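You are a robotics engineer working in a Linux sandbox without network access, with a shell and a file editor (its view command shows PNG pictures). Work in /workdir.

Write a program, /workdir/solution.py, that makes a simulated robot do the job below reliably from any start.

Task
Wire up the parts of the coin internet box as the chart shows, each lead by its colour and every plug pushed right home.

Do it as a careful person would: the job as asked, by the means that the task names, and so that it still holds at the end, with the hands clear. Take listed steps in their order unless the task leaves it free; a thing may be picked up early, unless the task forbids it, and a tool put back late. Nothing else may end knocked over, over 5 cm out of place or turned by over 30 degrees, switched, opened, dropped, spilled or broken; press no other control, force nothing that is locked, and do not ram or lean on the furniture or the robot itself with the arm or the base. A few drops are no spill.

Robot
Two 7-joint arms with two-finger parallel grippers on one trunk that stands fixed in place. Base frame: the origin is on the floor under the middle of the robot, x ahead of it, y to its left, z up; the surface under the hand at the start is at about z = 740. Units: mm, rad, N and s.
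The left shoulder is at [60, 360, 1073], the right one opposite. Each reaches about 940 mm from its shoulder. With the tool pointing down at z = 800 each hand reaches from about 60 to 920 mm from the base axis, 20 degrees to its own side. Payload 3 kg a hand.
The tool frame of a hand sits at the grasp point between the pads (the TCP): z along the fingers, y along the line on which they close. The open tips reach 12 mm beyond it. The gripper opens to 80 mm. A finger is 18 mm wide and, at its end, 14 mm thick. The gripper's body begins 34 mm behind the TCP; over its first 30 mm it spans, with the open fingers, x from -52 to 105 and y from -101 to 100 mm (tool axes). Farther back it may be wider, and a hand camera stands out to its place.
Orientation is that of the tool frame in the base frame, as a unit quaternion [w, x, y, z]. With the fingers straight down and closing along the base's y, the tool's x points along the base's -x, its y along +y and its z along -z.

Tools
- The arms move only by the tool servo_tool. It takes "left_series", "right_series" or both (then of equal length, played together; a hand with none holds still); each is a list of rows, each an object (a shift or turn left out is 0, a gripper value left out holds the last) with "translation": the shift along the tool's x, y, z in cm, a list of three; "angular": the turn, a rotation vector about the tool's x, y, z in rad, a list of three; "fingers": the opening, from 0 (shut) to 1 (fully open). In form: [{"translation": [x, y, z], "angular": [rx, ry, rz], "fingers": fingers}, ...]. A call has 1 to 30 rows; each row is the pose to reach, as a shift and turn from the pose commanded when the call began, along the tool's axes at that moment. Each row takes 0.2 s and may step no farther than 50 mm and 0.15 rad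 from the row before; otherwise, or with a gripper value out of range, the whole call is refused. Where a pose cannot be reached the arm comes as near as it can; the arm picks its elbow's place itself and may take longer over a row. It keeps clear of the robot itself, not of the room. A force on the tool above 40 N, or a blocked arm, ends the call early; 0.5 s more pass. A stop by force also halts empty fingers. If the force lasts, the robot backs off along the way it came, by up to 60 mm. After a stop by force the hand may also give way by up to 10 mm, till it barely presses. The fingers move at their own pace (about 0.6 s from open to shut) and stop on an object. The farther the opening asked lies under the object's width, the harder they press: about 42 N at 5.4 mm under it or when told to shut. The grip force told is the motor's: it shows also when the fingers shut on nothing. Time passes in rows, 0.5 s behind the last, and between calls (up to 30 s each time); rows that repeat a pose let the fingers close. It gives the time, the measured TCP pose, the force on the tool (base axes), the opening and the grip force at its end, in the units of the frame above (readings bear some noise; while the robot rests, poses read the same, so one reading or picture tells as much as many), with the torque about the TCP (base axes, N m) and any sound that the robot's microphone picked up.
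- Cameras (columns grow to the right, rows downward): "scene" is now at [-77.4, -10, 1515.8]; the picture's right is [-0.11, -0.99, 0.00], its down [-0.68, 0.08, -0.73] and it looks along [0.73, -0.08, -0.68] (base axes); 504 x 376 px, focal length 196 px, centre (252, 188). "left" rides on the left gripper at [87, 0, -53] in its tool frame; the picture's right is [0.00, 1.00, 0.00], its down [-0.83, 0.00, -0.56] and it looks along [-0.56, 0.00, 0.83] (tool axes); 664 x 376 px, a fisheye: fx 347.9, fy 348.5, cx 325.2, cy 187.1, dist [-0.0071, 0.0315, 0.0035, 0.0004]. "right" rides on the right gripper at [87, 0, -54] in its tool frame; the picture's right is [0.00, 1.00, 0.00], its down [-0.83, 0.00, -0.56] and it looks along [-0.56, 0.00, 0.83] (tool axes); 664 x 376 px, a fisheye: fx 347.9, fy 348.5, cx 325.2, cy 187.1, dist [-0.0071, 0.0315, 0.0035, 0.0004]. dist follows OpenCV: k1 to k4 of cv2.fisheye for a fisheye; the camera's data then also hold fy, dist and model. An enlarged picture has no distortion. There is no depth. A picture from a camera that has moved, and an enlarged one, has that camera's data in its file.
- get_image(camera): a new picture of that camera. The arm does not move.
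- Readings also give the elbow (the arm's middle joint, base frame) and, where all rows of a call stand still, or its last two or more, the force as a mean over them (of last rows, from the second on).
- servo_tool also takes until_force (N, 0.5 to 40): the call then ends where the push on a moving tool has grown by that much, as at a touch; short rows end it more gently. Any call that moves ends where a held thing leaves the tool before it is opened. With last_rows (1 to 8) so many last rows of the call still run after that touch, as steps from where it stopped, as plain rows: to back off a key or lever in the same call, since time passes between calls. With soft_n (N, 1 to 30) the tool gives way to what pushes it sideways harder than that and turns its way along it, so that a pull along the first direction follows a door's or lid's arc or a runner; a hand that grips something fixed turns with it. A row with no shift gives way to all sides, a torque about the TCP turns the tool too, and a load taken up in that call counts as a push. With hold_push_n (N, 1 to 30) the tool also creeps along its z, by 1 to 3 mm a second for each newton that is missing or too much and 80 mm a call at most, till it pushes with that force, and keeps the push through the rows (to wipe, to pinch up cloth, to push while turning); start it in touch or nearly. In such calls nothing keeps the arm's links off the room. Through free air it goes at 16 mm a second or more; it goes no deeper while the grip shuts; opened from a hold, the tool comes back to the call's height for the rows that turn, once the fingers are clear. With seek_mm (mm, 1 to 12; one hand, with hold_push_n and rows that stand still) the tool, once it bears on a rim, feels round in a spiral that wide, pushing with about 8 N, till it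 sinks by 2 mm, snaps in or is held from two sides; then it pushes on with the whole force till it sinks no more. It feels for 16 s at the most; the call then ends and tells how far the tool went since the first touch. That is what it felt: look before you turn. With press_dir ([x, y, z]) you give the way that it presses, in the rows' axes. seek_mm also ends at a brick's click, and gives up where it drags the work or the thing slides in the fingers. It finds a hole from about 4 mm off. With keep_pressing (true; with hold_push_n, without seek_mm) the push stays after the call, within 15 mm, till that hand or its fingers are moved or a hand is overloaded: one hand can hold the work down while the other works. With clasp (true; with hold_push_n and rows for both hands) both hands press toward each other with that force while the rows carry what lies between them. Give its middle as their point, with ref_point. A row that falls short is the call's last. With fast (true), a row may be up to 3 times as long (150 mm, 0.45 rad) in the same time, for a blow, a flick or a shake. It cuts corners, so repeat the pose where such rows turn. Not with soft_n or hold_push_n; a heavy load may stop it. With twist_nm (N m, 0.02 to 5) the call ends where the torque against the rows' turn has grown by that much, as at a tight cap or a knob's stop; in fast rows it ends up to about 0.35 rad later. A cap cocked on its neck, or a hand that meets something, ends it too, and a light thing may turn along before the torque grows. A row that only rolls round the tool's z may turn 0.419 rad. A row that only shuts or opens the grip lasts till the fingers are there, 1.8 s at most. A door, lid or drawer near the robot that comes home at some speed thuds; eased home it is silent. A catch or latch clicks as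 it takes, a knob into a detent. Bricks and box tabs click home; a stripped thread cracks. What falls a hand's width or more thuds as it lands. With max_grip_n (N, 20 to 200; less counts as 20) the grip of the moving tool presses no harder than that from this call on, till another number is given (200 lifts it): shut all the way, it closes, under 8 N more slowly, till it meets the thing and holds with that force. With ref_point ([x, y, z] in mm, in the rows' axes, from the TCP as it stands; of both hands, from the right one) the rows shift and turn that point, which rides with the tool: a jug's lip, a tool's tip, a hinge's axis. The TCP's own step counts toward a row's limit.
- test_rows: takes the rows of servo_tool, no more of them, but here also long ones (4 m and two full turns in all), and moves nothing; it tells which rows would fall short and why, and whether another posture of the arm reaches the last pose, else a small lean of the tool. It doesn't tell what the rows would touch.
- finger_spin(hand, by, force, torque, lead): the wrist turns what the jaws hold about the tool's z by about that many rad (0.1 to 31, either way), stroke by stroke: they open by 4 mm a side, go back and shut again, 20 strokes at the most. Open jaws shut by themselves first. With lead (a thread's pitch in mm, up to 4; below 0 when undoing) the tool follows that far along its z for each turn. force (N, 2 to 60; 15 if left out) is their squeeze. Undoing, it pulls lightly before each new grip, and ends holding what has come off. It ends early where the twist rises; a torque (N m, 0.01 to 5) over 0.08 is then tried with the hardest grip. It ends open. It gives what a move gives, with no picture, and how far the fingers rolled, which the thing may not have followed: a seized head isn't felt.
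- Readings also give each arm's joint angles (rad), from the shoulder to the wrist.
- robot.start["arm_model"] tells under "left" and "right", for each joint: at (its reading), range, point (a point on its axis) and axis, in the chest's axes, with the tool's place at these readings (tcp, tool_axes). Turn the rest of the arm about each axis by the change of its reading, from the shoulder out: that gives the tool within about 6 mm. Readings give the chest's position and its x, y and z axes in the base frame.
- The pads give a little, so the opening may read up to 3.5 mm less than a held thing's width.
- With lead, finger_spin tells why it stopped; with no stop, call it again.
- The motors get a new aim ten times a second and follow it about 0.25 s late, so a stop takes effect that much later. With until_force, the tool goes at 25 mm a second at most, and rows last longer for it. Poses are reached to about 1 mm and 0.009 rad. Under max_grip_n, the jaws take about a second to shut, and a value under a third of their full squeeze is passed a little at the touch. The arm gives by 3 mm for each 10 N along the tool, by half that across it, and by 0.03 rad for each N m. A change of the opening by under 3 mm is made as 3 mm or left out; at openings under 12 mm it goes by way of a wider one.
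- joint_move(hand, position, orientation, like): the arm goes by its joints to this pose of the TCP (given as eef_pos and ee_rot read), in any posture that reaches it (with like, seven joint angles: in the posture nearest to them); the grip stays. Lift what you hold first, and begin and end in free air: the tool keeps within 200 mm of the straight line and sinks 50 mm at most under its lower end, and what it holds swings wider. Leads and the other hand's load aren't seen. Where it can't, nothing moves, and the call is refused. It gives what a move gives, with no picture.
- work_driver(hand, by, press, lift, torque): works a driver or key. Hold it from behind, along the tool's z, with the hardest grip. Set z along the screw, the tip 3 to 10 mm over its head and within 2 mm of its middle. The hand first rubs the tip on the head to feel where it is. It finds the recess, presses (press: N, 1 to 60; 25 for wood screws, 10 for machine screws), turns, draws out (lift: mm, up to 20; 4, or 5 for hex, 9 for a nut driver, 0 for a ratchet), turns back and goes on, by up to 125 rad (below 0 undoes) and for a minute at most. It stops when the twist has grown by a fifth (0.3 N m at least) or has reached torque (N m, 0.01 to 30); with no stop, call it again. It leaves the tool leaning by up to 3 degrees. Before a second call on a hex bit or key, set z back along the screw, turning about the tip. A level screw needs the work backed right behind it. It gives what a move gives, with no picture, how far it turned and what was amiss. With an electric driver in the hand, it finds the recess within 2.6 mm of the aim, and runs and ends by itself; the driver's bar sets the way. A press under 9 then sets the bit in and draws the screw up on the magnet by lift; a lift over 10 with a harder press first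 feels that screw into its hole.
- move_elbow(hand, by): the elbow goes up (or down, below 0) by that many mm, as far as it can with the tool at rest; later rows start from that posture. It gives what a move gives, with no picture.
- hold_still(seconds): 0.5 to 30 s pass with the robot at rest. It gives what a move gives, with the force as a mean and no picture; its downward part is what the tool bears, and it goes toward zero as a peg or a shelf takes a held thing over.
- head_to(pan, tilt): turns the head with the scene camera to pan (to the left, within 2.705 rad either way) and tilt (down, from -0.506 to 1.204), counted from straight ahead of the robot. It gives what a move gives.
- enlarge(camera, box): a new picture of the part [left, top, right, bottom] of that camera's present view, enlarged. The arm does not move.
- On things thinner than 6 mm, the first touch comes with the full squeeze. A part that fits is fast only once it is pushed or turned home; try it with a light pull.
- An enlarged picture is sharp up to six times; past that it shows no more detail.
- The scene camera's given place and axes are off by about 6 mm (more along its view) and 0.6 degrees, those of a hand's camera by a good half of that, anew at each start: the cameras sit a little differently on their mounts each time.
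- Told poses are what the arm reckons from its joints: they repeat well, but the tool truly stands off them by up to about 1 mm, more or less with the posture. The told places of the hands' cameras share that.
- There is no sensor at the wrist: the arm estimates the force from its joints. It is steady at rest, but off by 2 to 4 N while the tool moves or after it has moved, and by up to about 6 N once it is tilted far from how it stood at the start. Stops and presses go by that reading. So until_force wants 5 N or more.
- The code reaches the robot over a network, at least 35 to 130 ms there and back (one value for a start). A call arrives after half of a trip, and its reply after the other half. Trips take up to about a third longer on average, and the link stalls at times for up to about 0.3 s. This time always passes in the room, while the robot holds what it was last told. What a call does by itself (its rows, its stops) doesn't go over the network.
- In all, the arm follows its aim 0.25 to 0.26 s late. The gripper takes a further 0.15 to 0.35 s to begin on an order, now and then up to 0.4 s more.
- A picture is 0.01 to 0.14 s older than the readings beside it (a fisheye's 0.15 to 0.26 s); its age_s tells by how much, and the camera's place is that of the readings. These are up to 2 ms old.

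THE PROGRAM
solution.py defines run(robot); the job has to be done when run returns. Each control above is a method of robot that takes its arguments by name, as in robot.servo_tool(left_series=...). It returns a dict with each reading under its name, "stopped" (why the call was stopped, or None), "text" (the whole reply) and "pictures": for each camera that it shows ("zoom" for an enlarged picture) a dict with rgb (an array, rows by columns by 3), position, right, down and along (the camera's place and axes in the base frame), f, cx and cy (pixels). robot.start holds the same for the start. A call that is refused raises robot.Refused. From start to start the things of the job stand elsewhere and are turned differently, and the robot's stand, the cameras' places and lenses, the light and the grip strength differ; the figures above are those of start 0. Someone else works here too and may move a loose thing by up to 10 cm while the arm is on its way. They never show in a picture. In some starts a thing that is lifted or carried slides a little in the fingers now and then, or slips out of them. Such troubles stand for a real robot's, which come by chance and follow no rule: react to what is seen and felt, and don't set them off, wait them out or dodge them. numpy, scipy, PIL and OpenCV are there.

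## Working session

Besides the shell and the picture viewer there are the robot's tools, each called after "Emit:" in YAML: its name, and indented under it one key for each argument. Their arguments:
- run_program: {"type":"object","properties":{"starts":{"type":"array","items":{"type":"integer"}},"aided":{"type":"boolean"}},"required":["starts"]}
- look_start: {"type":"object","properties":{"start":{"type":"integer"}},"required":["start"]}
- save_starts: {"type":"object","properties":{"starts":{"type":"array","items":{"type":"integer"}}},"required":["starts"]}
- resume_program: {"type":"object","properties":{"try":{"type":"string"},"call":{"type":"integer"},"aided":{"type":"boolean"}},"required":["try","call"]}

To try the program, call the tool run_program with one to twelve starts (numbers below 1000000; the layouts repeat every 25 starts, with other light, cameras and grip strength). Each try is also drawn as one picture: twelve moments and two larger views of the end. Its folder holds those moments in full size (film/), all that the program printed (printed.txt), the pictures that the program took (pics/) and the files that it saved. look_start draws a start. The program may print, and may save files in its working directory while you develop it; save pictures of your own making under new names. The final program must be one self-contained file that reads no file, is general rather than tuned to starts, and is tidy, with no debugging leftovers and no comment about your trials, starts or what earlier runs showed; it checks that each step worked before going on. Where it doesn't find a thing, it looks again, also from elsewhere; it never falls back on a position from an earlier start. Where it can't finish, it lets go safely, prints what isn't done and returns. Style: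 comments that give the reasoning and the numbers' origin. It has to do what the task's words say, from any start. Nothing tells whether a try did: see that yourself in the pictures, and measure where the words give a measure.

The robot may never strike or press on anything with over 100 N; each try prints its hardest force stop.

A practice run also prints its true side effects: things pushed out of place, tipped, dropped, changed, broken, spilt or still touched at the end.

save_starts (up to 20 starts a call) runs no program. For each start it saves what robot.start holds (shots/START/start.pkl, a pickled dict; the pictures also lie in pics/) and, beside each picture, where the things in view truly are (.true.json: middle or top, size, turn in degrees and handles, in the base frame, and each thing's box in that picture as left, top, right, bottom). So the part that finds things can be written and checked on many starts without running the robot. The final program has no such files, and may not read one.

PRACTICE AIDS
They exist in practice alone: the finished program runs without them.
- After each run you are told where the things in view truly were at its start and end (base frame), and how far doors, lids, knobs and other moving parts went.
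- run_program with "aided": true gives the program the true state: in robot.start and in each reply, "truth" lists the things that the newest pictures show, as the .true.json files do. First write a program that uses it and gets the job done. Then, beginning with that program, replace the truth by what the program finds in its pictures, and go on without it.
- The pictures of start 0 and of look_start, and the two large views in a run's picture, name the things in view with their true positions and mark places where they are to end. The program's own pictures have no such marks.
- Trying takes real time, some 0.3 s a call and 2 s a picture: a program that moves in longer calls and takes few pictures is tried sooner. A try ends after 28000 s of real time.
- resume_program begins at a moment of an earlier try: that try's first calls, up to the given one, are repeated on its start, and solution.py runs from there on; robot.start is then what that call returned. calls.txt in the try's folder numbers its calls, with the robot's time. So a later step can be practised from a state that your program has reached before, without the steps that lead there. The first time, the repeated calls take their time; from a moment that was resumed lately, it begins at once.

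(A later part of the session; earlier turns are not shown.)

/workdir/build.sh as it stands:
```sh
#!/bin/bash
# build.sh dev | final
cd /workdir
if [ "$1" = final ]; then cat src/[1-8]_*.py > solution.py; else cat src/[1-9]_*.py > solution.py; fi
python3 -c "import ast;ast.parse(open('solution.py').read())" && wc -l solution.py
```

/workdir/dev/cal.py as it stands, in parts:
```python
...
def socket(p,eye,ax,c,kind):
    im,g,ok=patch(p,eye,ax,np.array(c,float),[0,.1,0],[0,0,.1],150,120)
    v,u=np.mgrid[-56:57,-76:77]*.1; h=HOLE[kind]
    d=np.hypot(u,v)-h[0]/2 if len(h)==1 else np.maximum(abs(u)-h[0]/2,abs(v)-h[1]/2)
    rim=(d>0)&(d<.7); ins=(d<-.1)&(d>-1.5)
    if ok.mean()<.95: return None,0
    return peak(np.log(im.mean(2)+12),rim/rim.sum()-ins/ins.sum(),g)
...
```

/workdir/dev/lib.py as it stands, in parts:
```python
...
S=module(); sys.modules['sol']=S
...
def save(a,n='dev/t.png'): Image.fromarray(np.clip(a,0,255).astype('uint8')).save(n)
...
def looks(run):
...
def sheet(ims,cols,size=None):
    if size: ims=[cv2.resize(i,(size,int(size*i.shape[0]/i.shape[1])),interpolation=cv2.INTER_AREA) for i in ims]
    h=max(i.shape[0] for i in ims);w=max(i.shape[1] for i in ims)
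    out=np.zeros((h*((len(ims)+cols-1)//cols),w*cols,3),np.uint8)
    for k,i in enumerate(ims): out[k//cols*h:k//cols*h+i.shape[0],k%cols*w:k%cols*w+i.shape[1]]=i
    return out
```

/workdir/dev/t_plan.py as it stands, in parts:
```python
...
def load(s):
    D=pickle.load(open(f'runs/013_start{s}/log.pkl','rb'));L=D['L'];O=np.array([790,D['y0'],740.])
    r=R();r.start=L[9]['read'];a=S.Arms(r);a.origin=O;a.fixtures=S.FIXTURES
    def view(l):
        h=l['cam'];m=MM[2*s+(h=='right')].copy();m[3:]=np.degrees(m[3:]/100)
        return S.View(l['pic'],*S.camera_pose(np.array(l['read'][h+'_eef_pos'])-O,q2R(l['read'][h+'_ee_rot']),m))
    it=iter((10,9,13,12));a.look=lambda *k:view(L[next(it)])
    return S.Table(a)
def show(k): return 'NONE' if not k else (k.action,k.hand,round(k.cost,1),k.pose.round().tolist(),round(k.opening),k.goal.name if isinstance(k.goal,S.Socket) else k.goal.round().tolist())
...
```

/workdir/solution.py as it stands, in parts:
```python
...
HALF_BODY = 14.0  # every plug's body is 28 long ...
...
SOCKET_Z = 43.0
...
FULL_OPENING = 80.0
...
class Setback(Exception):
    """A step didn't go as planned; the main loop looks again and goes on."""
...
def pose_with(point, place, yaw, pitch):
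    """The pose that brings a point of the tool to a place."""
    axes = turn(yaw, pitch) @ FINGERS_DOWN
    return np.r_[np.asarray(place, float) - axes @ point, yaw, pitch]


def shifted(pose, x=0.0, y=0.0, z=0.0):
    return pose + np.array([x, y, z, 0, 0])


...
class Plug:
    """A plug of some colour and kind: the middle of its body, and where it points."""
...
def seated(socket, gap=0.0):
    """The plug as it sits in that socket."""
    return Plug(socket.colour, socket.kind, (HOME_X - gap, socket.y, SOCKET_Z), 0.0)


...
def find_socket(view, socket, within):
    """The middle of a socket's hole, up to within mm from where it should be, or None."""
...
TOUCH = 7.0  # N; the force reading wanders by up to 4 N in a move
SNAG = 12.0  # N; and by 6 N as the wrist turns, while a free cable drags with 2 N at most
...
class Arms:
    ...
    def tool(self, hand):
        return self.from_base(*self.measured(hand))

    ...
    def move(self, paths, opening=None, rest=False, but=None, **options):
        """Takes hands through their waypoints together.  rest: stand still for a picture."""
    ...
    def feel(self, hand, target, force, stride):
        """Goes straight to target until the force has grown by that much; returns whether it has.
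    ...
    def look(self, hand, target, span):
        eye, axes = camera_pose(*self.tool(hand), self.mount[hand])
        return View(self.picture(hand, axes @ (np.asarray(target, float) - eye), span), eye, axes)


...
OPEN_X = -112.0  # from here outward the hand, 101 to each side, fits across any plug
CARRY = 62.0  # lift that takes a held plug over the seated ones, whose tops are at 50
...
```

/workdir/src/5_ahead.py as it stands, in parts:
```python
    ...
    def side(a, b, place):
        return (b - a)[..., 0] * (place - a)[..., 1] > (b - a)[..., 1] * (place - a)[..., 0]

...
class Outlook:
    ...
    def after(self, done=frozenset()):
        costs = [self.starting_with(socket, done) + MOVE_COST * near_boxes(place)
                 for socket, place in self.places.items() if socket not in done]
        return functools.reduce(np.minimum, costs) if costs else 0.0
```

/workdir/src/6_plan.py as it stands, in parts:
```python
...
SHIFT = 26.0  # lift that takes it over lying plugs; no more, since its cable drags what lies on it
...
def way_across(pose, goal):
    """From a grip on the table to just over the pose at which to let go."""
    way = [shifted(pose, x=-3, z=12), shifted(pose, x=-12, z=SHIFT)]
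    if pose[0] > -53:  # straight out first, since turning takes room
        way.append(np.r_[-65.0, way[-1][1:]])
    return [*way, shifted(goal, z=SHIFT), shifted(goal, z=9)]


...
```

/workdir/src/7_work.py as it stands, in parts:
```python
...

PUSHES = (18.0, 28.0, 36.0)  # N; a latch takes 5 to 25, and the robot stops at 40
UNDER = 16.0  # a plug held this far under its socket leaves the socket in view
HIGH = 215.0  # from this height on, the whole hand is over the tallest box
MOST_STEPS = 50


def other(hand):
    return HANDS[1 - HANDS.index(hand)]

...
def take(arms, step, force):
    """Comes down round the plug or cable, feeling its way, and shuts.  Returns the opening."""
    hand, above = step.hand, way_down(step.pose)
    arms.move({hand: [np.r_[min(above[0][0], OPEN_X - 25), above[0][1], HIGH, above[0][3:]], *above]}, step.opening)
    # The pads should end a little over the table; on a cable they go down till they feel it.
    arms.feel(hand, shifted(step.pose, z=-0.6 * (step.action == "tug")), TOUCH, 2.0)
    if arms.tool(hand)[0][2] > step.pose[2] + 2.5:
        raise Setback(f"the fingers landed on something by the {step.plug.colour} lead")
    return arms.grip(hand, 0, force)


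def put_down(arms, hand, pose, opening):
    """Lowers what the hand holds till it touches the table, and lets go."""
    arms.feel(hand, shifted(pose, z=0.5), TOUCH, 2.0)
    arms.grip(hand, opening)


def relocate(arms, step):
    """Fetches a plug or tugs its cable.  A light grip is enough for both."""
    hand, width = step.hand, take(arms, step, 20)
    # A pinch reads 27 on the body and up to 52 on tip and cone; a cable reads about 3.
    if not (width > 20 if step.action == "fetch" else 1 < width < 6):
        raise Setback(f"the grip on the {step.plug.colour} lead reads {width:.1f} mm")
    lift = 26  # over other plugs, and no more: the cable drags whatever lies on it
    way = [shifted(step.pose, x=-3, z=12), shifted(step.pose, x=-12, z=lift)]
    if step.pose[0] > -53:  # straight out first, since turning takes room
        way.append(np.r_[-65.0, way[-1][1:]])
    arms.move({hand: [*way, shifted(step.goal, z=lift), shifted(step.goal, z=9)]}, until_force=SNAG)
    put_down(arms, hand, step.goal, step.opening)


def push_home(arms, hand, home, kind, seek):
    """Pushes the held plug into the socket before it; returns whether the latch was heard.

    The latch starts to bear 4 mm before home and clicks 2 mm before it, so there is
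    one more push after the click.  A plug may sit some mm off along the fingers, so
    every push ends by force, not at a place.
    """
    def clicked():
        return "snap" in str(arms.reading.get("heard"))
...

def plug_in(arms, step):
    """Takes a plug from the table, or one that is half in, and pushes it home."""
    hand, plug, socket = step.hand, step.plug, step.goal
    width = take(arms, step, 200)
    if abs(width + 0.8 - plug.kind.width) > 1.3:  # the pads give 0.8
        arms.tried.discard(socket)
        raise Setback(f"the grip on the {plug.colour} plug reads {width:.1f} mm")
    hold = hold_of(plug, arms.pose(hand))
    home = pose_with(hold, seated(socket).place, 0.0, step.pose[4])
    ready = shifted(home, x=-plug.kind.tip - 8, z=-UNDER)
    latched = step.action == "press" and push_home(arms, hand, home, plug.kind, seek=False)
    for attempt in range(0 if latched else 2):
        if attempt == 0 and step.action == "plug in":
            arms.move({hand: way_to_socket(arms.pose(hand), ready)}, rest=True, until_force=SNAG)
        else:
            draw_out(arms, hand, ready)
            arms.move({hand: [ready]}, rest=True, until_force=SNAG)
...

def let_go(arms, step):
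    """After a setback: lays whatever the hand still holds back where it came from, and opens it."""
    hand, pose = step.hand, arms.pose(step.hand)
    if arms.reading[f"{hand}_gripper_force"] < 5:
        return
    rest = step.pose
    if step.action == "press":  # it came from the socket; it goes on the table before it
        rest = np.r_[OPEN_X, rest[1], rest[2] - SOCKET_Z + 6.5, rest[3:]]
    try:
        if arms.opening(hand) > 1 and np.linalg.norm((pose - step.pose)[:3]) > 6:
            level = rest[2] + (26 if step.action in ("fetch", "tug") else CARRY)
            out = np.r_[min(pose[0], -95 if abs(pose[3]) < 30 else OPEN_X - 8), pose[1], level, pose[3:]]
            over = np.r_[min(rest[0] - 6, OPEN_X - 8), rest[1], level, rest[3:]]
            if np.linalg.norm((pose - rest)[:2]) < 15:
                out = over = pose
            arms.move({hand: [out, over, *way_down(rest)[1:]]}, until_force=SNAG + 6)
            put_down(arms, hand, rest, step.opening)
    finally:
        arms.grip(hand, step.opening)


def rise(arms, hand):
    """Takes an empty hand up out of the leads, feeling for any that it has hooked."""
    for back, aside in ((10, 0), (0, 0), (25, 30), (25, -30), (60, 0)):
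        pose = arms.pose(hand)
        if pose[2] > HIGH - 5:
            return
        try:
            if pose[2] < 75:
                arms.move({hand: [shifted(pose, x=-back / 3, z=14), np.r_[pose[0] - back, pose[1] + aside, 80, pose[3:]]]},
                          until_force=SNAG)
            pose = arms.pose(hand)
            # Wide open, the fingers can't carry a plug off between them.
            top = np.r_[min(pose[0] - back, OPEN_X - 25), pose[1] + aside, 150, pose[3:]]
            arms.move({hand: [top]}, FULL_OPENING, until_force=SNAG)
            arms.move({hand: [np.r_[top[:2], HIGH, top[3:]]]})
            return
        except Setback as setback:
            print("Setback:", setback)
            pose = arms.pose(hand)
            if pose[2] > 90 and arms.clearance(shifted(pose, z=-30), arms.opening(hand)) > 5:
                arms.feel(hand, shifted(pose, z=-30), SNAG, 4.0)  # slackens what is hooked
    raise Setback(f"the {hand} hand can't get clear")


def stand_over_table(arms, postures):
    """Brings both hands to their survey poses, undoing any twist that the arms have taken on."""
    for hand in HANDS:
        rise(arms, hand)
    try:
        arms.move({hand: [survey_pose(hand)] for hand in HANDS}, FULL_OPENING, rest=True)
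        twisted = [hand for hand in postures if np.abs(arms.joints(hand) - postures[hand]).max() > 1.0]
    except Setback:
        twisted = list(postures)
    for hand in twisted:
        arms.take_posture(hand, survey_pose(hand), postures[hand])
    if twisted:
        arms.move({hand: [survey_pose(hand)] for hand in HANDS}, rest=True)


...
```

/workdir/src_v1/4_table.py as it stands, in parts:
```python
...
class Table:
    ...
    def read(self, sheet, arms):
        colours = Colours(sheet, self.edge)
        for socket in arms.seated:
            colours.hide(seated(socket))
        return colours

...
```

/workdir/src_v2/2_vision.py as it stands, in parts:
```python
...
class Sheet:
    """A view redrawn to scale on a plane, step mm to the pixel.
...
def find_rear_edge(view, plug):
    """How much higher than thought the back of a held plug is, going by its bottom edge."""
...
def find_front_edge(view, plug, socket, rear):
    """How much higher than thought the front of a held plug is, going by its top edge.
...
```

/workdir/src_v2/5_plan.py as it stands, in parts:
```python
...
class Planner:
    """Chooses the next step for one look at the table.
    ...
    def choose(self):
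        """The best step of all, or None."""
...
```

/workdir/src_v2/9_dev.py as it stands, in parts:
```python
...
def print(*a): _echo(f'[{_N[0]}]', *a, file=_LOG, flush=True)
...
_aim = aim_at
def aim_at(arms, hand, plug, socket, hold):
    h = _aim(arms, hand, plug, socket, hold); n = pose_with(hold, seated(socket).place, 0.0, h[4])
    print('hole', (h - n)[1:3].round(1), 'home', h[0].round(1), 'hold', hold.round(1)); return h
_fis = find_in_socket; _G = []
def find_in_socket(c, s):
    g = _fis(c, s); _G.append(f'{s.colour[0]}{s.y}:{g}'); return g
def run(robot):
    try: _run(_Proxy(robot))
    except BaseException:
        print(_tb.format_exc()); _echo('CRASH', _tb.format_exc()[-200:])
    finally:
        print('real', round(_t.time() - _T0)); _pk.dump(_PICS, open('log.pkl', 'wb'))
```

```bash
cd /workdir; cat src/2_vision.py
```

```text
# -------------------------------------------------------------------- vision


def camera_pose(place, axes, mount):
    """Eye and axes (rows: right, down, along) of the camera on a tool.

    mount is how the camera sits off its drawing: a shift and a turn in its own axes.
    """
    drawn = CAMERA_AXES @ axes.T
    eye = place + axes @ CAMERA_PLACE + mount[:3] @ drawn
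    return eye, Rotation.from_rotvec(mount[3:], degrees=True).as_matrix() @ drawn


class View:
    """An enlarged (so undistorted) picture, with its camera's eye and axes."""

    def __init__(self, picture, eye, axes):
        self.picture, self.eye, self.axes = picture, eye, axes

    def in_camera(self, points):
        return (points - self.eye) @ self.axes.T

    def pixels(self, points):
        rays, lens = self.in_camera(points), self.picture
        return rays[..., :2] / np.maximum(rays[..., 2:], 1) * lens["f"] + (lens["cx"], lens["cy"])


class Sheet:
    """A view redrawn to scale on a plane, step mm to the pixel.

    The plane runs through centre; columns grow along across and rows along up.
    """

    def __init__(self, view, centre, across, up, size, step):
        self.view, self.eye, self.step = view, view.eye, step
        self.basis = np.array([across, up], float)
        self.normal = np.cross(across, up)
        half = np.round(np.array(size) / 2 / step).astype(int)
        self.origin = centre - half * step @ self.basis
        grid = np.stack(np.meshgrid(np.arange(2 * half[0] + 1), np.arange(2 * half[1] + 1)), -1)
        self.points = self.origin + grid * step @ self.basis
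        source = view.pixels(self.points).astype(np.float32)
        rgb = np.asarray(view.picture["rgb"], np.float32)
        self.seen = ((source >= 0) & (source <= np.array(rgb.shape[1::-1]) - 1)).all(-1)
        self.rgb = cv2.remap(rgb, source, None, cv2.INTER_LINEAR, borderMode=cv2.BORDER_REPLICATE)

    def pixels(self, points):
        """Where points on or off the plane show in this sheet."""
        rays = points - self.eye
        reach = (self.origin - self.eye) @ self.normal / (rays @ self.normal)
        return (self.eye + rays * reach[..., None] - self.origin) @ self.basis.T / self.step

    def best_place(self, image, pattern):
        """The point where a pattern of weights (odd-sized) answers most, and its answer."""
        answers = cv2.matchTemplate(image.astype(np.float32), pattern.astype(np.float32), cv2.TM_CCORR)
        _, answer, _, (column, row) = cv2.minMaxLoc(answers)
        point = row + pattern.shape[0] // 2, column + pattern.shape[1] // 2
        return self.points[point], answer if self.seen[point] else 0.0


def find_finger_mark(view, side):
    """The direction, in camera axes, of one finger's mark (view in tool axes), or None."""
    # The window allows for a camera that sits 10 mm off.
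    sheet = Sheet(view, FINGER_MARK * (1, side, 1), (0, side, 0), (0, 0, 1), (32, 42), 0.1)
    along, out = np.mgrid[-100:101, -45:46] * 0.1
    backing = (out > 0) & (out < 4) & (along < 0)
    pad = (out < 0) & (out > -4) & (along < 0)
    beyond = (out > 0) & (out < 4) & (along > 0) & (along < 4)
    pattern = 2 * backing / backing.sum() - pad / pad.sum() - beyond / beyond.sum()
    point, answer = sheet.best_place(np.log(sheet.rgb.min(2) + 15), pattern)
    # White against black and wood answers with about 2.
    return view.in_camera(point) if answer > 1.2 else None


def find_timer(view):
    """The foot of the timer's face as (x, y, yaw) in the view's frame, or None.

    The timer is the one big teal thing.  Drawn on the level of the board, the
    near edge of its patch is the true foot of its face.
    """
    centre = np.array([view.eye[0] + 270, view.eye[1], BOARD_Z])
    sheet = Sheet(view, centre, (0, 1, 0), (1, 0, 0), (1000, 500), 2.0)
    red, green, blue = np.moveaxis(sheet.rgb, 2, 0)
    teal = (blue > 1.3 * red + 3) & (blue > 0.95 * green) & sheet.seen
    teal = cv2.morphologyEx(teal.astype(np.uint8), cv2.MORPH_OPEN, np.ones((3, 3)))  # rubs out the blue cable
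    count, patches, stats, _ = cv2.connectedComponentsWithStats(teal)
    if count < 2:
        return None
    patch = patches == 1 + np.argmax(stats[1:, cv2.CC_STAT_AREA])
    columns = np.flatnonzero(patch.any(0))
    edge = sheet.points[patch.argmax(0)[columns], columns, :2]
    best = edge[:0]
    for a, b in zip(edge[::4], edge[40::4]):  # the longest straight stretch of that edge
        on_line = edge[np.abs((edge - a) @ ((b - a)[::-1] * (1, -1))) < 3 * np.linalg.norm(b - a)]
        best = max(best, on_line, key=len)
    if len(best) < 60 or abs(np.ptp(best[:, 1]) - TIMER_WIDTH) > 20:
        return None
    slope, offset = np.polyfit(best[:, 1], best[:, 0], 1)
    y = (best[0, 1] + best[-1, 1]) / 2
    return slope * y + offset, y, -np.degrees(np.arctan(slope))


def find_socket(view, socket, within):
    """The middle of a socket's hole, up to within mm from where it should be, or None."""
    size = np.array([16, 12]) + 2 * np.array(within)
    sheet = Sheet(view, np.array([0, socket.y, SOCKET_Z]), (0, 1, 0), (0, 0, 1), size, 0.1)
    up, across = np.abs(np.mgrid[-60:61, -80:81] * 0.1)
    hole = np.array(socket.kind.hole) / 2
    out = np.hypot(across, up) - hole[0] if len(hole) == 1 else np.maximum(across - hole[0], up - hole[1])
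    # Every hole is dark inside a thin bright rim, whatever the colour of its box.
    rim, inside = (out > 0) & (out < 0.7), (out < -0.1) & (out > -1.5)
    point, answer = sheet.best_place(np.log(sheet.rgb.mean(2) + 12), rim / rim.sum() - inside / inside.sum())
    return point if answer > 0.5 and sheet.seen.mean() > 0.9 else None


def find_rear_edge(view, plug):
    """How much higher than thought the back of a held plug is, going by its bottom edge."""
    kind = plug.kind
    edge = plug.place - (HALF_BODY - 0.3, 0, kind.height / 2 - 0.8)
    sheet = Sheet(view, edge + (0, 0, 3), (0, 1, 0), (0, 0, 1), (kind.width - 2.6, 20), 0.1)
    # A strip down each side, clear of the cone; the cable hangs over one of them at most.
    strips = np.stack([sheet.rgb[:, :14].mean(1), sheet.rgb[:, -14:].mean(1)]) + 2
    light = np.linalg.norm(strips, axis=2, keepdims=True)
    colour = np.concatenate([strips / light / 0.18, np.log(light) / 1.2], 2)
    off = colour - np.median(colour[:, 140:170], 1, keepdims=True)  # 7 to 10 up is always the back
    own = np.exp(-(off ** 2).sum(2)).mean(0)
    step = np.convolve(own, np.r_[np.ones(12), -np.ones(12)], "valid")
    return sheet.points[step[:135].argmax() + 12, 0, 2] - edge[2]


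def find_front_edge(view, plug, socket, rear):
    """How much higher than thought the front of a held plug is, going by its top edge.

    The edge shows between the pads against the bare face of the box, under the socket.
    If the plug's back hides it, the plug was picked up with its nose on the table.
    """
    edge = plug.place + (HALF_BODY - 0.5, 0, plug.kind.height / 2)
    sheet = Sheet(view, edge, (0, 1, 0), (0, 0, 1), (5, 16), 0.1)
    colour = np.log(sheet.rgb.mean(1) + 10)
    change, rises = np.linalg.norm(colour[6:] - colour[:-6], axis=1), sheet.points[3:-3, 0, 2] - edge[2]

    def seen_at(point):
        return sheet.origin[2] + sheet.pixels(point)[1] * sheet.step - edge[2]

    back = seen_at(plug.place + (0.5 - HALF_BODY, 0, plug.kind.height / 2 + rear))
    rim = seen_at(np.array([0, socket.y, SOCKET_Z - socket.kind.hole[-1] / 2 - 1.8]))
    change[(rises < max(back + 1, min(rear, 0) - 1.5)) | (rises > min(rim, rear + 2.2))] = 0
    return rises[change.argmax()] if change.max() > 0.2 else min(rear, max(back - 3, 0))


class Colours:
    """What each pixel of a sheet on the table's level shows.

    Colours are taken as log ratios to the wood around them, which takes out
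    the light, the shadows and the camera's colour cast.  The thresholds lie
    about halfway between the wood and each lead.  share[name] runs from 0 to 1;
    "pale" stands for white and grey alike.
    """

    def __init__(self, sheet, edge):
        self.sheet = sheet
        x = sheet.points[..., 0]
        self.table = sheet.seen & (x < BOARD_X - 2) & (x > edge + 2)
        wood = np.where(self.table[..., None], sheet.rgb, np.median(sheet.rgb[self.table], 0))
        coarse = cv2.resize(wood, None, fx=sheet.step / 3, fy=sheet.step / 3, interpolation=cv2.INTER_AREA)
        wood = cv2.resize(cv2.medianBlur(coarse.astype(np.uint8), 27), x.shape[::-1]).astype(np.float32)
        ratio = np.log(cv2.GaussianBlur(sheet.rgb, (0, 0), 0.7) + 8) - np.log(wood + 8)
        self.light = ratio.mean(2)
        reddish, yellowish = ratio[..., 0] - ratio[..., 1], ratio[..., 1] - ratio[..., 2]
        self.cool = -0.62 * reddish - 0.78 * yellowish

        def over(value, threshold):
            return np.clip((value - threshold) / 0.16 + 0.5, 0, 1)

        self.valid = sheet.seen & (x < 2)  # farther on, the boxes hide the table
        blue = over(self.cool - 0.5 * self.light, 0.55)
        self.neutral = over(self.cool, 0.2) * (1 - blue) * (x > edge + 2)  # the floor is neutral too
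        self.share = {
            "blue": blue * self.valid,
            "red": over(reddish - 0.3 * yellowish, 0.3) * self.valid,
            "yellow": over(yellowish - reddish + 0.3 * self.light, 0.28) * (self.light > -0.35) * self.valid,
            "pale": self.neutral * over(self.light, -0.35) * self.valid,
        }
        self.filled = np.clip(sum(self.share.values()), 0, 1)

    def hide(self, plug):
        """Takes a plug that is already in its socket out of the picture."""
        parts = [part * 1.15 for part in plug_shape(plug.kind)]
        covered = silhouette(self.sheet, parts, plug.place, turn(plug.heading), self.valid.shape) > 0
        self.valid &= ~covered
        for share in (self.filled, *self.share.values()):
            share[covered] = 0


def tint(colour):
    return "pale" if colour in ("white", "grey") else colour


def plug_shape(kind):
    """Corners of a plug's tip, its body (with rounded edges), its cone and the start of its cable."""
    signs = np.array(list(itertools.product((-1, 1), repeat=3)))
    half = np.array([HALF_BODY, kind.width / 2, kind.height / 2])
    body = np.vstack([signs * (half - 0.9 * (1 - axis)) for axis in np.eye(3)])
    tip = signs * (kind.tip / 2, kind.tip_width / 2, kind.tip_height / 2) + (HALF_BODY + kind.tip / 2, 0, 0)
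    ring = np.array([(0, np.cos(a), np.sin(a)) for a in np.arange(8) * np.pi / 4])
    cone = np.vstack([4 * ring - (HALF_BODY, 0, 0), 2.5 * ring - (HALF_BODY + RELIEF, 0, 0)])
    stub = np.vstack([CABLE / 2 * ring - (HALF_BODY + RELIEF + length, 0, 0) for length in (0, 8)])
    return tip, body, cone, stub


def silhouette(sheet, parts, place, axes, shape, corner=(0, 0)):
    """A plug drawn into a window of a sheet: 1 for its tip, 2 for the rest."""
    drawing = np.zeros(shape, np.uint8)
    for part, value in zip(parts, (1, 2, 2, 2)):
        outline = (sheet.pixels(part @ axes.T + place) - corner) * 16
        cv2.fillConvexPoly(drawing, cv2.convexHull(outline.astype(np.int32)), value, shift=4)
    return drawing


def climb(score, start, steps, rounds):
    """The nearest top of score, by steps along each axis that halve every round."""
    best, top = np.array(start, float), score(start)
    for moves in (np.diag(steps) / 2 ** n for n in range(rounds)):
        for _ in range(12):
            before = top
            for move in (*moves, *-moves):
                value = score(best + move)
                if value > top:
                    best, top = best + move, value
            if top == before:
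                break
    return best, top


def fit_plug(colours, colour, kind, place, headings):
    """The plug near place whose silhouette covers the most of its colour and the least wood.

    Its match is 1 for a perfect cover.  Other leads count neither way, so a
    cable that lies across the plug doesn't pull the fit aside.
    """
    sheet, parts = colours.sheet, plug_shape(kind)
    middle, reach = sheet.pixels(np.array(place, float)).astype(int), int(45 / sheet.step)
    corner, far = np.maximum(middle - reach, 0), middle + reach
    window = np.s_[corner[1]:far[1], corner[0]:far[0]]
    own, filled, valid = colours.share[tint(colour)][window], colours.filled[window], colours.valid[window]
    for_body = (own - (1 - filled)) * valid
    # A tip is metal: pale or dark, but never a lead's colour.
    metal = np.maximum(colours.neutral[window], np.clip(-colours.light[window] * 3 - 1, 0, 1) * (1 - filled))
    for_tip = 1.5 * (metal - 0.5) * valid

    def draw(pose, parts=parts[:3], shape=own.shape, corner=corner):
        return silhouette(sheet, parts, (pose[0], pose[1], place[2]), turn(pose[2]), shape, corner)

    def score(pose, parts=parts[:3]):
        drawing = draw(pose, parts)
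        return for_body[drawing == 2].sum() + for_tip[drawing == 1].sum()

    first = max(([*place[:2], heading] for heading in headings), key=score)
    starts = [first] if len(headings) == 1 else [first, np.add(first, (0, 0, 180))]
    # The cable bends, so it only helps to tell the plug's back from its front.
    pose, top = max((climb(score, start, (2, 2, 8), 4) for start in starts), key=lambda found: score(found[0], parts))
    body = draw(pose) == 2
    whole = (draw(pose, shape=(2 * reach, 2 * reach), corner=middle - reach) == 2).sum()  # also what the sheet cuts off
    plug = Plug(colour, kind, (pose[0], pose[1], place[2]), wrapped(pose[2]), top / whole)
    if body.any():
        plug.light = np.percentile(colours.light[window][body], 65)
        plug.covered = (filled - own)[body].mean()
    return plug


def find_gap(view, socket):
    """How far before the box's face the top of a plug in that socket ends."""
    kind = socket.kind
    sheet = Sheet(view, np.array([-7.0, socket.y, SOCKET_Z + kind.height / 2]), (0, 1, 0), (1, 0, 0),
                  (kind.width - 4, 26), 0.25)
    colour = np.log(sheet.rgb.mean(1) + 10)
    off = np.linalg.norm(colour - np.median(colour[:16], 0), axis=1)
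    return -sheet.points[np.argmax(off > min(0.5 * off.max(), 0.8)), 0, 0] - 1.2  # its edges are rounded


def find_in_socket(colours, socket):
    """How far a plug stands out of that socket, or None if there is none."""
    sheet, parts = colours.sheet, plug_shape(socket.kind)[:3]
    worth = (colours.share[tint(socket.colour)] - (1 - colours.filled)) * colours.valid
    fits = []
    for gap, aside in itertools.product(np.arange(-2, socket.kind.tip, 0.5), (-1.5, 0, 1.5)):
        body = silhouette(sheet, parts, seated(socket, gap).place + (0, aside, 0), np.eye(3), worth.shape) == 2
        fits.append((worth[body].sum(), (body & colours.valid).sum(), gap))
    score, area, gap = max(fits)
    # The outline's back is blurred by the cone, and the front may be crossed by a cable.
    return min(gap, find_gap(sheet.view, socket)) if score > 0.4 * area else None


def find_plugs(colours, sockets):
    """Every likely plug in one sheet, of the colours and kinds that those sockets take."""
    found, step = [], colours.sheet.step
    for colour, kind in {(socket.colour, socket.kind) for socket in sockets}:
        # A body fills a 10 mm square, which a cable or two can't; 20 mm centre it.
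        share = colours.share[tint(colour)].astype(np.float32)
        thick = cv2.blur(share, (int(10 / step),) * 2) > 0.68
        mass = cv2.GaussianBlur(share, (0, 0), 6 / step) * thick
        tops = thick & (mass == cv2.dilate(mass, np.ones((int(16 / step),) * 2)))
        for point in colours.sheet.points[tops][np.argsort(-mass[tops])][:6]:
            found.append(fit_plug(colours, colour, kind, (*point[:2], kind.height / 2), range(0, 360, 15)))
    return found


def sort_out(found, sockets):
    """The best set of plugs for those sockets, with no two in one place."""
    def worth(plug):
        # White is about 0.75 lighter than the wood (log ratio) and grey 0.55.
        lean = {"white": 1, "grey": -1}.get(plug.colour, 0)
        return plug.match + lean * np.clip(plug.light - 0.64, -0.1, 0.1)

    def distinct(plugs):
        return all(np.linalg.norm(a.place - b.place) > 11 for a, b in itertools.combinations(plugs, 2))

    plugs = []
    for shade in {tint(socket.colour) for socket in sockets}:
        choices = [[None] + [plug for plug in found if (plug.colour, plug.kind) == (socket.colour, socket.kind)
                             and plug.match > 0.5]
                   for socket in sockets if tint(socket.colour) == shade]
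        sets = ([plug for plug in choice if plug] for choice in itertools.product(*choices))
        plugs += max(filter(distinct, sets), key=lambda chosen: sum(map(worth, chosen)))
    return plugs
```

```bash
cd /workdir; python3 - <<'EOF'
p='src/7_work.py'; s=open(p).read()
def rep(a,b):
    global s
    assert s.count(a)==1, a
    s=s.replace(a,b)
rep('PUSHES = (18.0, 28.0, 36.0)  # N; a latch takes 5 to 25, and the robot stops at 40',
    'PUSHES = (18.0, 27.0, 33.0)  # N; a latch takes 5 to 25, a stop overshoots by 3, and the robot stops at 40')
rep('MOST_STEPS = 50\n', '''MOST_STEPS = 50
# Ways to slip out from under a hooked lead, as changes of pose: back, to each side, and turning.
ESCAPES = ((-10, 0, 0, 0, 0), (-70, 0, 0, 0, 0), (-20, 90, 0, 0, 0), (-20, -150, 0, 0, 0),
           (-20, 60, 0, 50, -30), (0, 0, 0, -100, 0))
''')
rep('''    arms.move({hand: [np.r_[min(above[0][0], OPEN_X - 25), above[0][1], HIGH, above[0][3:]], *above]}, step.opening)
    # The pads should end a little over the table; on a cable they go down till they feel it.
    arms.feel(hand, shifted(step.pose, z=-0.6 * (step.action == "tug")), TOUCH, 2.0)
    if arms.tool(hand)[0][2] > step.pose[2] + 2.5:
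''','''    arms.move({hand: [np.r_[min(above[0][0], OPEN_X - 25), above[0][1], HIGH, above[0][3:]]]}, step.opening, rest=True)
    arms.move({hand: above})
    # The pads should end a little over the table.  For a cable they go as low as they can,
    # which may be on another cable that runs under it.
    deeper, higher = (0.6, 6.0) if step.action == "tug" else (0.0, 2.5)
    arms.feel(hand, shifted(step.pose, z=-deeper), TOUCH, 2.0)
    if arms.tool(hand)[0][2] > step.pose[2] + higher:
''')
a=s.index('def relocate'); b=s.index('def push_home')
s=s[:a]+'''def relocate(arms, step):
    """Fetches or rolls a plug, or tugs its cable.  A light grip is enough for each."""
    hand, width = step.hand, take(arms, step, 20)
    # A pinch reads 27 on the body and up to 52 on tip and cone; a cable reads about 3.
    if not (1 < width < 6 if step.action == "tug" else width > 20):
        raise Setback(f"the grip on the {step.plug.colour} lead reads {width:.1f} mm")
    arms.move({hand: way_across(step.pose, step.goal)}, until_force=SNAG)
    put_down(arms, hand, step.goal, step.opening)


'''+s[b:]
a=s.index('def aim_at'); b=s.index('def plug_in')
s=s[:a]+'''def aim_at(arms, hand, plug, socket, hold):
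    """The home pose, corrected by one picture that shows both the held plug and its socket."""
    place, axes = arms.tool(hand)
    view = arms.look(hand, seated(socket).place - (20, 0, 7), 26)
    held = Plug(plug.colour, plug.kind, place + axes @ hold, 0.0)
    rear = find_rear_edge(view, held)
    front = find_front_edge(view, held, socket, rear)
    # A plug whose cable held its back up was taken nose down; the hand leans to level it.
    # The two edges give the tilt about 1 degree too large, and a hole takes 3 degrees.
    droop = np.degrees(np.arctan((rear - front) / (2 * HALF_BODY - 1))) - 1
    droop = min(droop, 12) if droop > 3 else 0
    hold = hold + (front + HALF_BODY * np.tan(np.radians(droop))) * axes[2]
    target, hole = seated(socket).place, find_socket(view, socket, (3, 3))
    if hole is not None:
        target += hole - (0, socket.y, SOCKET_Z)
    return pose_with(hold, target, 0.0, arms.pose(hand)[4] + droop)


'''+s[b:]
rep('''        arms.tried.discard(socket)
        raise Setback(f"the grip on the {plug.colour} plug reads {width:.1f} mm")
''','''        arms.tried.discard(socket)
        on_side = abs(width + 0.8 - plug.kind.height) < 0.7
        raise (OnItsSide if on_side else Setback)(f"the grip on the {plug.colour} plug reads {width:.1f} mm")
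''')
rep('''level = rest[2] + (26 if step.action in ("fetch", "tug") else CARRY)''','''level = rest[2] + (CARRY if isinstance(step.goal, Socket) else SHIFT)''')
a=s.index('def rise'); b=s.index('def stand_over_table')
s=s[:a]+'''def lift_clear(arms, hand, force):
    """Takes an empty hand up out of the leads, unless one pulls on it with that force."""
    pose = arms.pose(hand)
    if pose[2] < 75:
        arms.move({hand: [shifted(pose, x=-3, z=14), np.r_[pose[0] - 10, pose[1], 80, pose[3:]]]}, until_force=force)
    if pose[2] < HIGH - 5:
        # Wide open, the fingers can't carry a plug off between them.
        top = np.r_[min(pose[0] - 20, OPEN_X - 25), pose[1], max(pose[2], 150), pose[3:]]
        arms.move({hand: [top, np.r_[top[:2], HIGH, top[3:]]]}, FULL_OPENING, until_force=force)


def rise(arms, hand):
    """Lifts the hand clear.  If it has hooked a lead, it slackens that and slips out to some side."""
    for escape in ESCAPES:
        try:
            return lift_clear(arms, hand, SNAG)
        except Setback as setback:
            print("Setback:", setback)
        pose = arms.pose(hand)
        low = np.r_[pose[:2], min(pose[2] + 14, 85), pose[3:]]
        with contextlib.suppress(Setback):
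            arms.move({hand: [low, low + escape]}, 30 if pose[2] > 75 else None, until_force=SNAG)
    return lift_clear(arms, hand, 30)  # at worst that pulls a plug out, which the next look shows


'''+s[b:]
rep('''                    let_go(arms, step)
            history''','''                    let_go(arms, step)
                if isinstance(setback, OnItsSide):
                    step = step._replace(action="on its side")
            history''')
open(p,'w').write(s)
p='src/9_dev.py'; s=open(p).read()
rep("""n = pose_with(hold, seated(socket).place, 0.0, h[4])
    print('hole', (h - n)[1:3].round(1), 'home', h[0].round(1), 'hold', hold.round(1)); return h""",
"""n = pose_with(hold, seated(socket).place, 0.0, arms.pose(hand)[4])
    print('hole', (h - n)[1:3].round(1), 'home', h[0].round(1), 'hold', hold.round(1), 'droop', round(h[4] - n[4], 1)); return h""")
open(p,'w').write(s)
EOF
cp solution.py /workdir/dev/solution_v2_dev.py; cat dev/lib.py | head -40; cat dev/t_plan.py
```

```text
import sys,glob,types,pickle,time,numpy as np,cv2
from PIL import Image
def module():
    m=types.ModuleType('sol'); exec(compile(''.join(open(f).read() for f in sorted(glob.glob('/workdir/src/[1-8]_*.py'))),'/workdir/solution.py','exec'),m.__dict__); return m
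S=module(); sys.modules['sol']=S
def q2R(q): return S.Rotation.from_quat([*q[1:],q[0]]).as_matrix()
def save(a,n='dev/t.png'): Image.fromarray(np.clip(a,0,255).astype('uint8')).save(n)
import os,re
import json
def looks(run):
    L=pickle.load(open(f'runs/{run}/log.pkl','rb'))
    F=sorted(glob.glob(f'runs/{run}/pics/*_zoom.png'),key=lambda f:int(os.path.basename(f).split('_')[0]));k=0
    for l in L:
        k0=k
        while k<len(F):
            j=json.load(open(F[k][:-4]+'.json'));k+=1
            if abs(j['f']-l['pic']['f'])<0.2 and abs(j['cx']-l['pic']['cx'])<0.2 and abs(j['cy']-l['pic']['cy'])<0.2: l['file']=F[k-1];break
        else: k=k0
        l['run']=run
    return [l for l in L if 'file' in l]
def truth_plugs(l):
    out=[]
    for t in l['truth'] or []:
        if t['name'].endswith('plug'): out.append((t['name'].split()[0],np.array(t['centre'])-(790,round((l['origin'][1]+15)/50)*50-15,740),S.wrapped(t['yaw']+90),t['tilt'],t))
    return out
def view(l):
    return S.View(dict(l['pic'],rgb=np.array(Image.open(l['file']).convert('RGB'))),l['eye'],l['axes'])
def sheet(ims,cols,size=None):
    if size: ims=[cv2.resize(i,(size,int(size*i.shape[0]/i.shape[1])),interpolation=cv2.INTER_AREA) for i in ims]
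    h=max(i.shape[0] for i in ims);w=max(i.shape[1] for i in ims)
    out=np.zeros((h*((len(ims)+cols-1)//cols),w*cols,3),np.uint8)
    for k,i in enumerate(ims): out[k//cols*h:k//cols*h+i.shape[0],k%cols*w:k%cols*w+i.shape[1]]=i
    return out
from lib import *
MM=pickle.load(open('dev/mount_eef.pkl','rb'))
class R: pass
def load(s):
    D=pickle.load(open(f'runs/013_start{s}/log.pkl','rb'));L=D['L'];O=np.array([790,D['y0'],740.])
    r=R();r.start=L[9]['read'];a=S.Arms(r);a.origin=O;a.fixtures=S.FIXTURES
    def view(l):
        h=l['cam'];m=MM[2*s+(h=='right')].copy();m[3:]=np.degrees(m[3:]/100)
        return S.View(l['pic'],*S.camera_pose(np.array(l['read'][h+'_eef_pos'])-O,q2R(l['read'][h+'_ee_rot']),m))
    it=iter((10,9,13,12));a.look=lambda *k:view(L[next(it)])
    return S.Table(a)
def show(k): return 'NONE' if not k else (k.action,k.hand,round(k.cost,1),k.pose.round().tolist(),round(k.opening),k.goal.name if isinstance(k.goal,S.Socket) else k.goal.round().tolist())
if __name__=='__main__':
  for s in map(int,sys.argv[1:]):
    t0=time.time();T=load(s);t1=time.time();P=S.Planner(T,[]);st=P.choose();print(s,T.edge,round(t1-t0,1),round(time.time()-t1,1),st.plug.colour,show(st))
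    for p in T.plugs:
        i=P.plug_in(p);f=None if i else P.fetch(p);k=i or f
        t0=time.time();g=P.tug(p)
        print('   ',p.colour,p.place.round()[:2],round(p.heading),len(T.cable_of(p))*6,show(k),'|',show(g),round(time.time()-t0,1))
```

```bash
cd /workdir; cat > dev/t_plan2.py <<'EOF'
from t_plan import *
for s in map(int,sys.argv[1:]):
    t0=time.time();T=load(s);t1=time.time();P=S.Planner(T,[]);st=P.choose()
    print(s,round(t1-t0,1),round(time.time()-t1,1),'out',round(float(P.outlook.after()),1),st.plug.colour,st.plug.place[:2].round().tolist(),show(st))
    print('    ',' '.join(f"{p.colour[0]}({p.place[0]:.0f},{p.place[1]:.0f}|{p.heading:.0f})" for p in sorted(T.plugs,key=lambda p:(p.colour,p.place[1]))))
EOF
nproc; for s in 0 1 2 3 4 5 6 7 8 9 10 11; do python3 dev/t_plan2.py $s 2>&1 | tail -4; done
```

```text
2
0 2.0 5.6 out 24.0 red [-38.0, -216.0] ('fetch', 'right', np.float64(-7.2), [-38.0, -216.0, 23.0, -6.0, 25.0], 64, [-184.0, -48.0, 23.0, -22.0, 25.0])
     b(-106,-30|-90) b(-109,301|90) g(-42,46|-90) r(-76,-524|-98) r(-38,-216|84) w(-24,-415|-87) w(-41,-106|98) y(-175,-422|-91) y(-156,171|88)
1 1.7 5.4 out 17.7 white [-55.0, -298.0] ('fetch', 'right', np.float64(-6.4), [-55.0, -299.0, 23.0, 9.0, 25.0], 64, [-136.0, -348.0, 23.0, 22.0, 25.0])
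     b(-187,-64|-97) b(-131,261|79) g(-34,49|-95) r(-72,-534|-101) r(-18,-227|79) w(-55,-298|-81) w(-102,9|98) y(-172,-529|-90) y(-156,61|83)
2 1.8 4.7 out 23.5 red [-43.0, -497.0] ('fetch', 'right', np.float64(-8.6), [-44.0, -497.0, 23.0, -4.0, 25.0], 64, [-128.0, -612.0, 23.0, 22.0, 25.0])
     b(-124,27|-96) b(-83,356|83) g(-81,72|-94) r(-43,-497|-94) r(-13,-188|86) w(-18,-370|-73) w(-124,-77|108) y(-152,-391|-89) y(-155,200|90)
3 1.9 5.0 out 25.0 white [-66.0, -38.0] ('fetch', 'left', np.float64(-8.3), [-66.0, -38.0, 23.0, -3.0, 25.0], 64, [-184.0, 108.0, 23.0, -22.0, 25.0])
     b(-113,-44|-84) b(-152,284|97) g(-46,78|-87) r(-48,-458|-69) r(-142,-164|106) w(-77,-350|-94) w(-66,-38|87) y(-182,-439|-94) y(-142,151|85)
4 1.8 5.6 out 19.9 blue [-23.0, 338.0] ('fetch', 'left', np.float64(-4.8), [-24.0, 338.0, 23.0, 0.0, 25.0], 64, [-120.0, 312.0, 23.0, -22.0, 25.0])
     b(-17,6|-90) b(-23,338|90) g(-77,9|-88) r(-153,-486|-93) r(-139,-176|87) w(-29,-390|-75) w(-108,-90|104) y(-188,-406|-90) y(-190,185|90)
5 2.0 6.0 out 21.9 white [-98.0, -337.0] ('fetch', 'right', np.float64(-3.3), [-98.0, -337.0, 23.0, -15.0, 25.0], 64, [-120.0, -324.0, 23.0, 22.0, 25.0])
     b(-170,-99|-137) b(-23,170|94) g(-100,23|-89) r(-157,-408|-95) r(-134,-98|86) w(-98,-337|-105) w(-18,-34|74) y(-41,-466|-89) y(-56,125|98)
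6 1.7 6.1 out 23.0 yellow [-64.0, -472.0] ('fetch', 'right', np.float64(-4.7), [-64.0, -471.0, 23.0, -1.0, 25.0], 64, [-32.0, -636.0, 23.0, 22.0, 25.0])
     b(-144,-31|-90) b(-147,299|90) g(-69,38|-90) r(-146,-428|-94) r(-126,-118|86) w(-24,-325|-90) w(-29,-15|90) y(-64,-472|-91) y(-44,119|88)
7 2.0 4.0 out 7.3 grey [-103.0, 57.0] ('plug in', 'left', np.float64(1.1), [-104.0, 61.0, 17.0, -80.0, 25.0], 26, 'TIMER COIN')
     b(-138,26|-94) b(-112,356|85) g(-103,57|-92) r(-34,-459|-76) r(-138,-170|121) w(-144,-352|-117) w(-134,-57|116) y(-160,-442|-89) y(-164,150|90)
8 2.2 7.4 out 20.6 white [-71.0, -393.0] ('fetch', 'right', np.float64(-7.4), [-72.0, -393.0, 23.0, 2.0, 25.0], 64, [-184.0, -636.0, 23.0, 22.0, 25.0])
     b(-144,-0|-94) b(-124,330|85) g(-50,18|-87) r(-24,-436|-87) r(-40,-125|93) w(-71,-393|-88) w(-83,-82|92) y(-193,-419|-90) y(-189,173|90)
9 2.1 6.8 out 24.0 white [-71.0, -346.0] ('fetch', 'right', np.float64(-8.8), [-72.0, -347.0, 23.0, 7.0, 25.0], 64, [-168.0, -468.0, 23.0, 22.0, 25.0])
     b(-132,34|-101) b(-64,357|78) g(-42,66|-87) r(-38,-370|-90) r(-36,-56|88) w(-71,-346|-83) w(-106,-35|96) y(-135,-542|-86) y(-174,50|94)
10 2.1 6.8 out 31.7 blue [-44.0, 174.0] ('fetch', 'left', np.float64(-12.8), [-45.0, 173.0, 23.0, 13.0, 25.0], 64, [-136.0, 348.0, 23.0, -22.0, 25.0])
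     b(-21,-156|-86) b(-44,174|103) g(-94,52|-94) r(-120,-498|-91) r(-115,-187|89) w(-38,-280|-84) w(-70,30|97) y(-195,-464|-90) y(-180,128|88)
11 1.7 4.7 out 33.9 blue [-29.0, 73.0] ('fetch', 'left', np.float64(-15.2), [-30.0, 72.0, 24.0, 12.0, 29.0], 64, [-161.0, 71.0, 24.0, 22.0, 29.0])
     b(-29,73|-78) b(-110,393|102) g(-76,51|-97) r(-87,-534|-101) r(-30,-229|79) w(-154,-320|-84) w(-191,-10|96) y(-86,-450|-92) y(-85,138|107)
```

```bash
cd /workdir; ./build.sh dev; python3 - <<'EOF'
import sys; sys.path.insert(0,'dev')
from lib import *
L=looks('016_start101')
ls=[l for l in L if l['span']==185][:4]
ims=[S.Sheet(view(l),np.array([-125,l['target'][1],6.]),(0,-1,0),(-1,0,0),(460,400),1.0).rgb.astype('uint8') for l in ls]
save(sheet(ims,4))
print([l['target'] for l in ls])
EOF
```

```text
1779 solution.py
[array([-125.,  310.,    6.]), array([-125.,   37.,    6.]), array([-125., -237.,    6.]), array([-125., -510.,    6.])]
```

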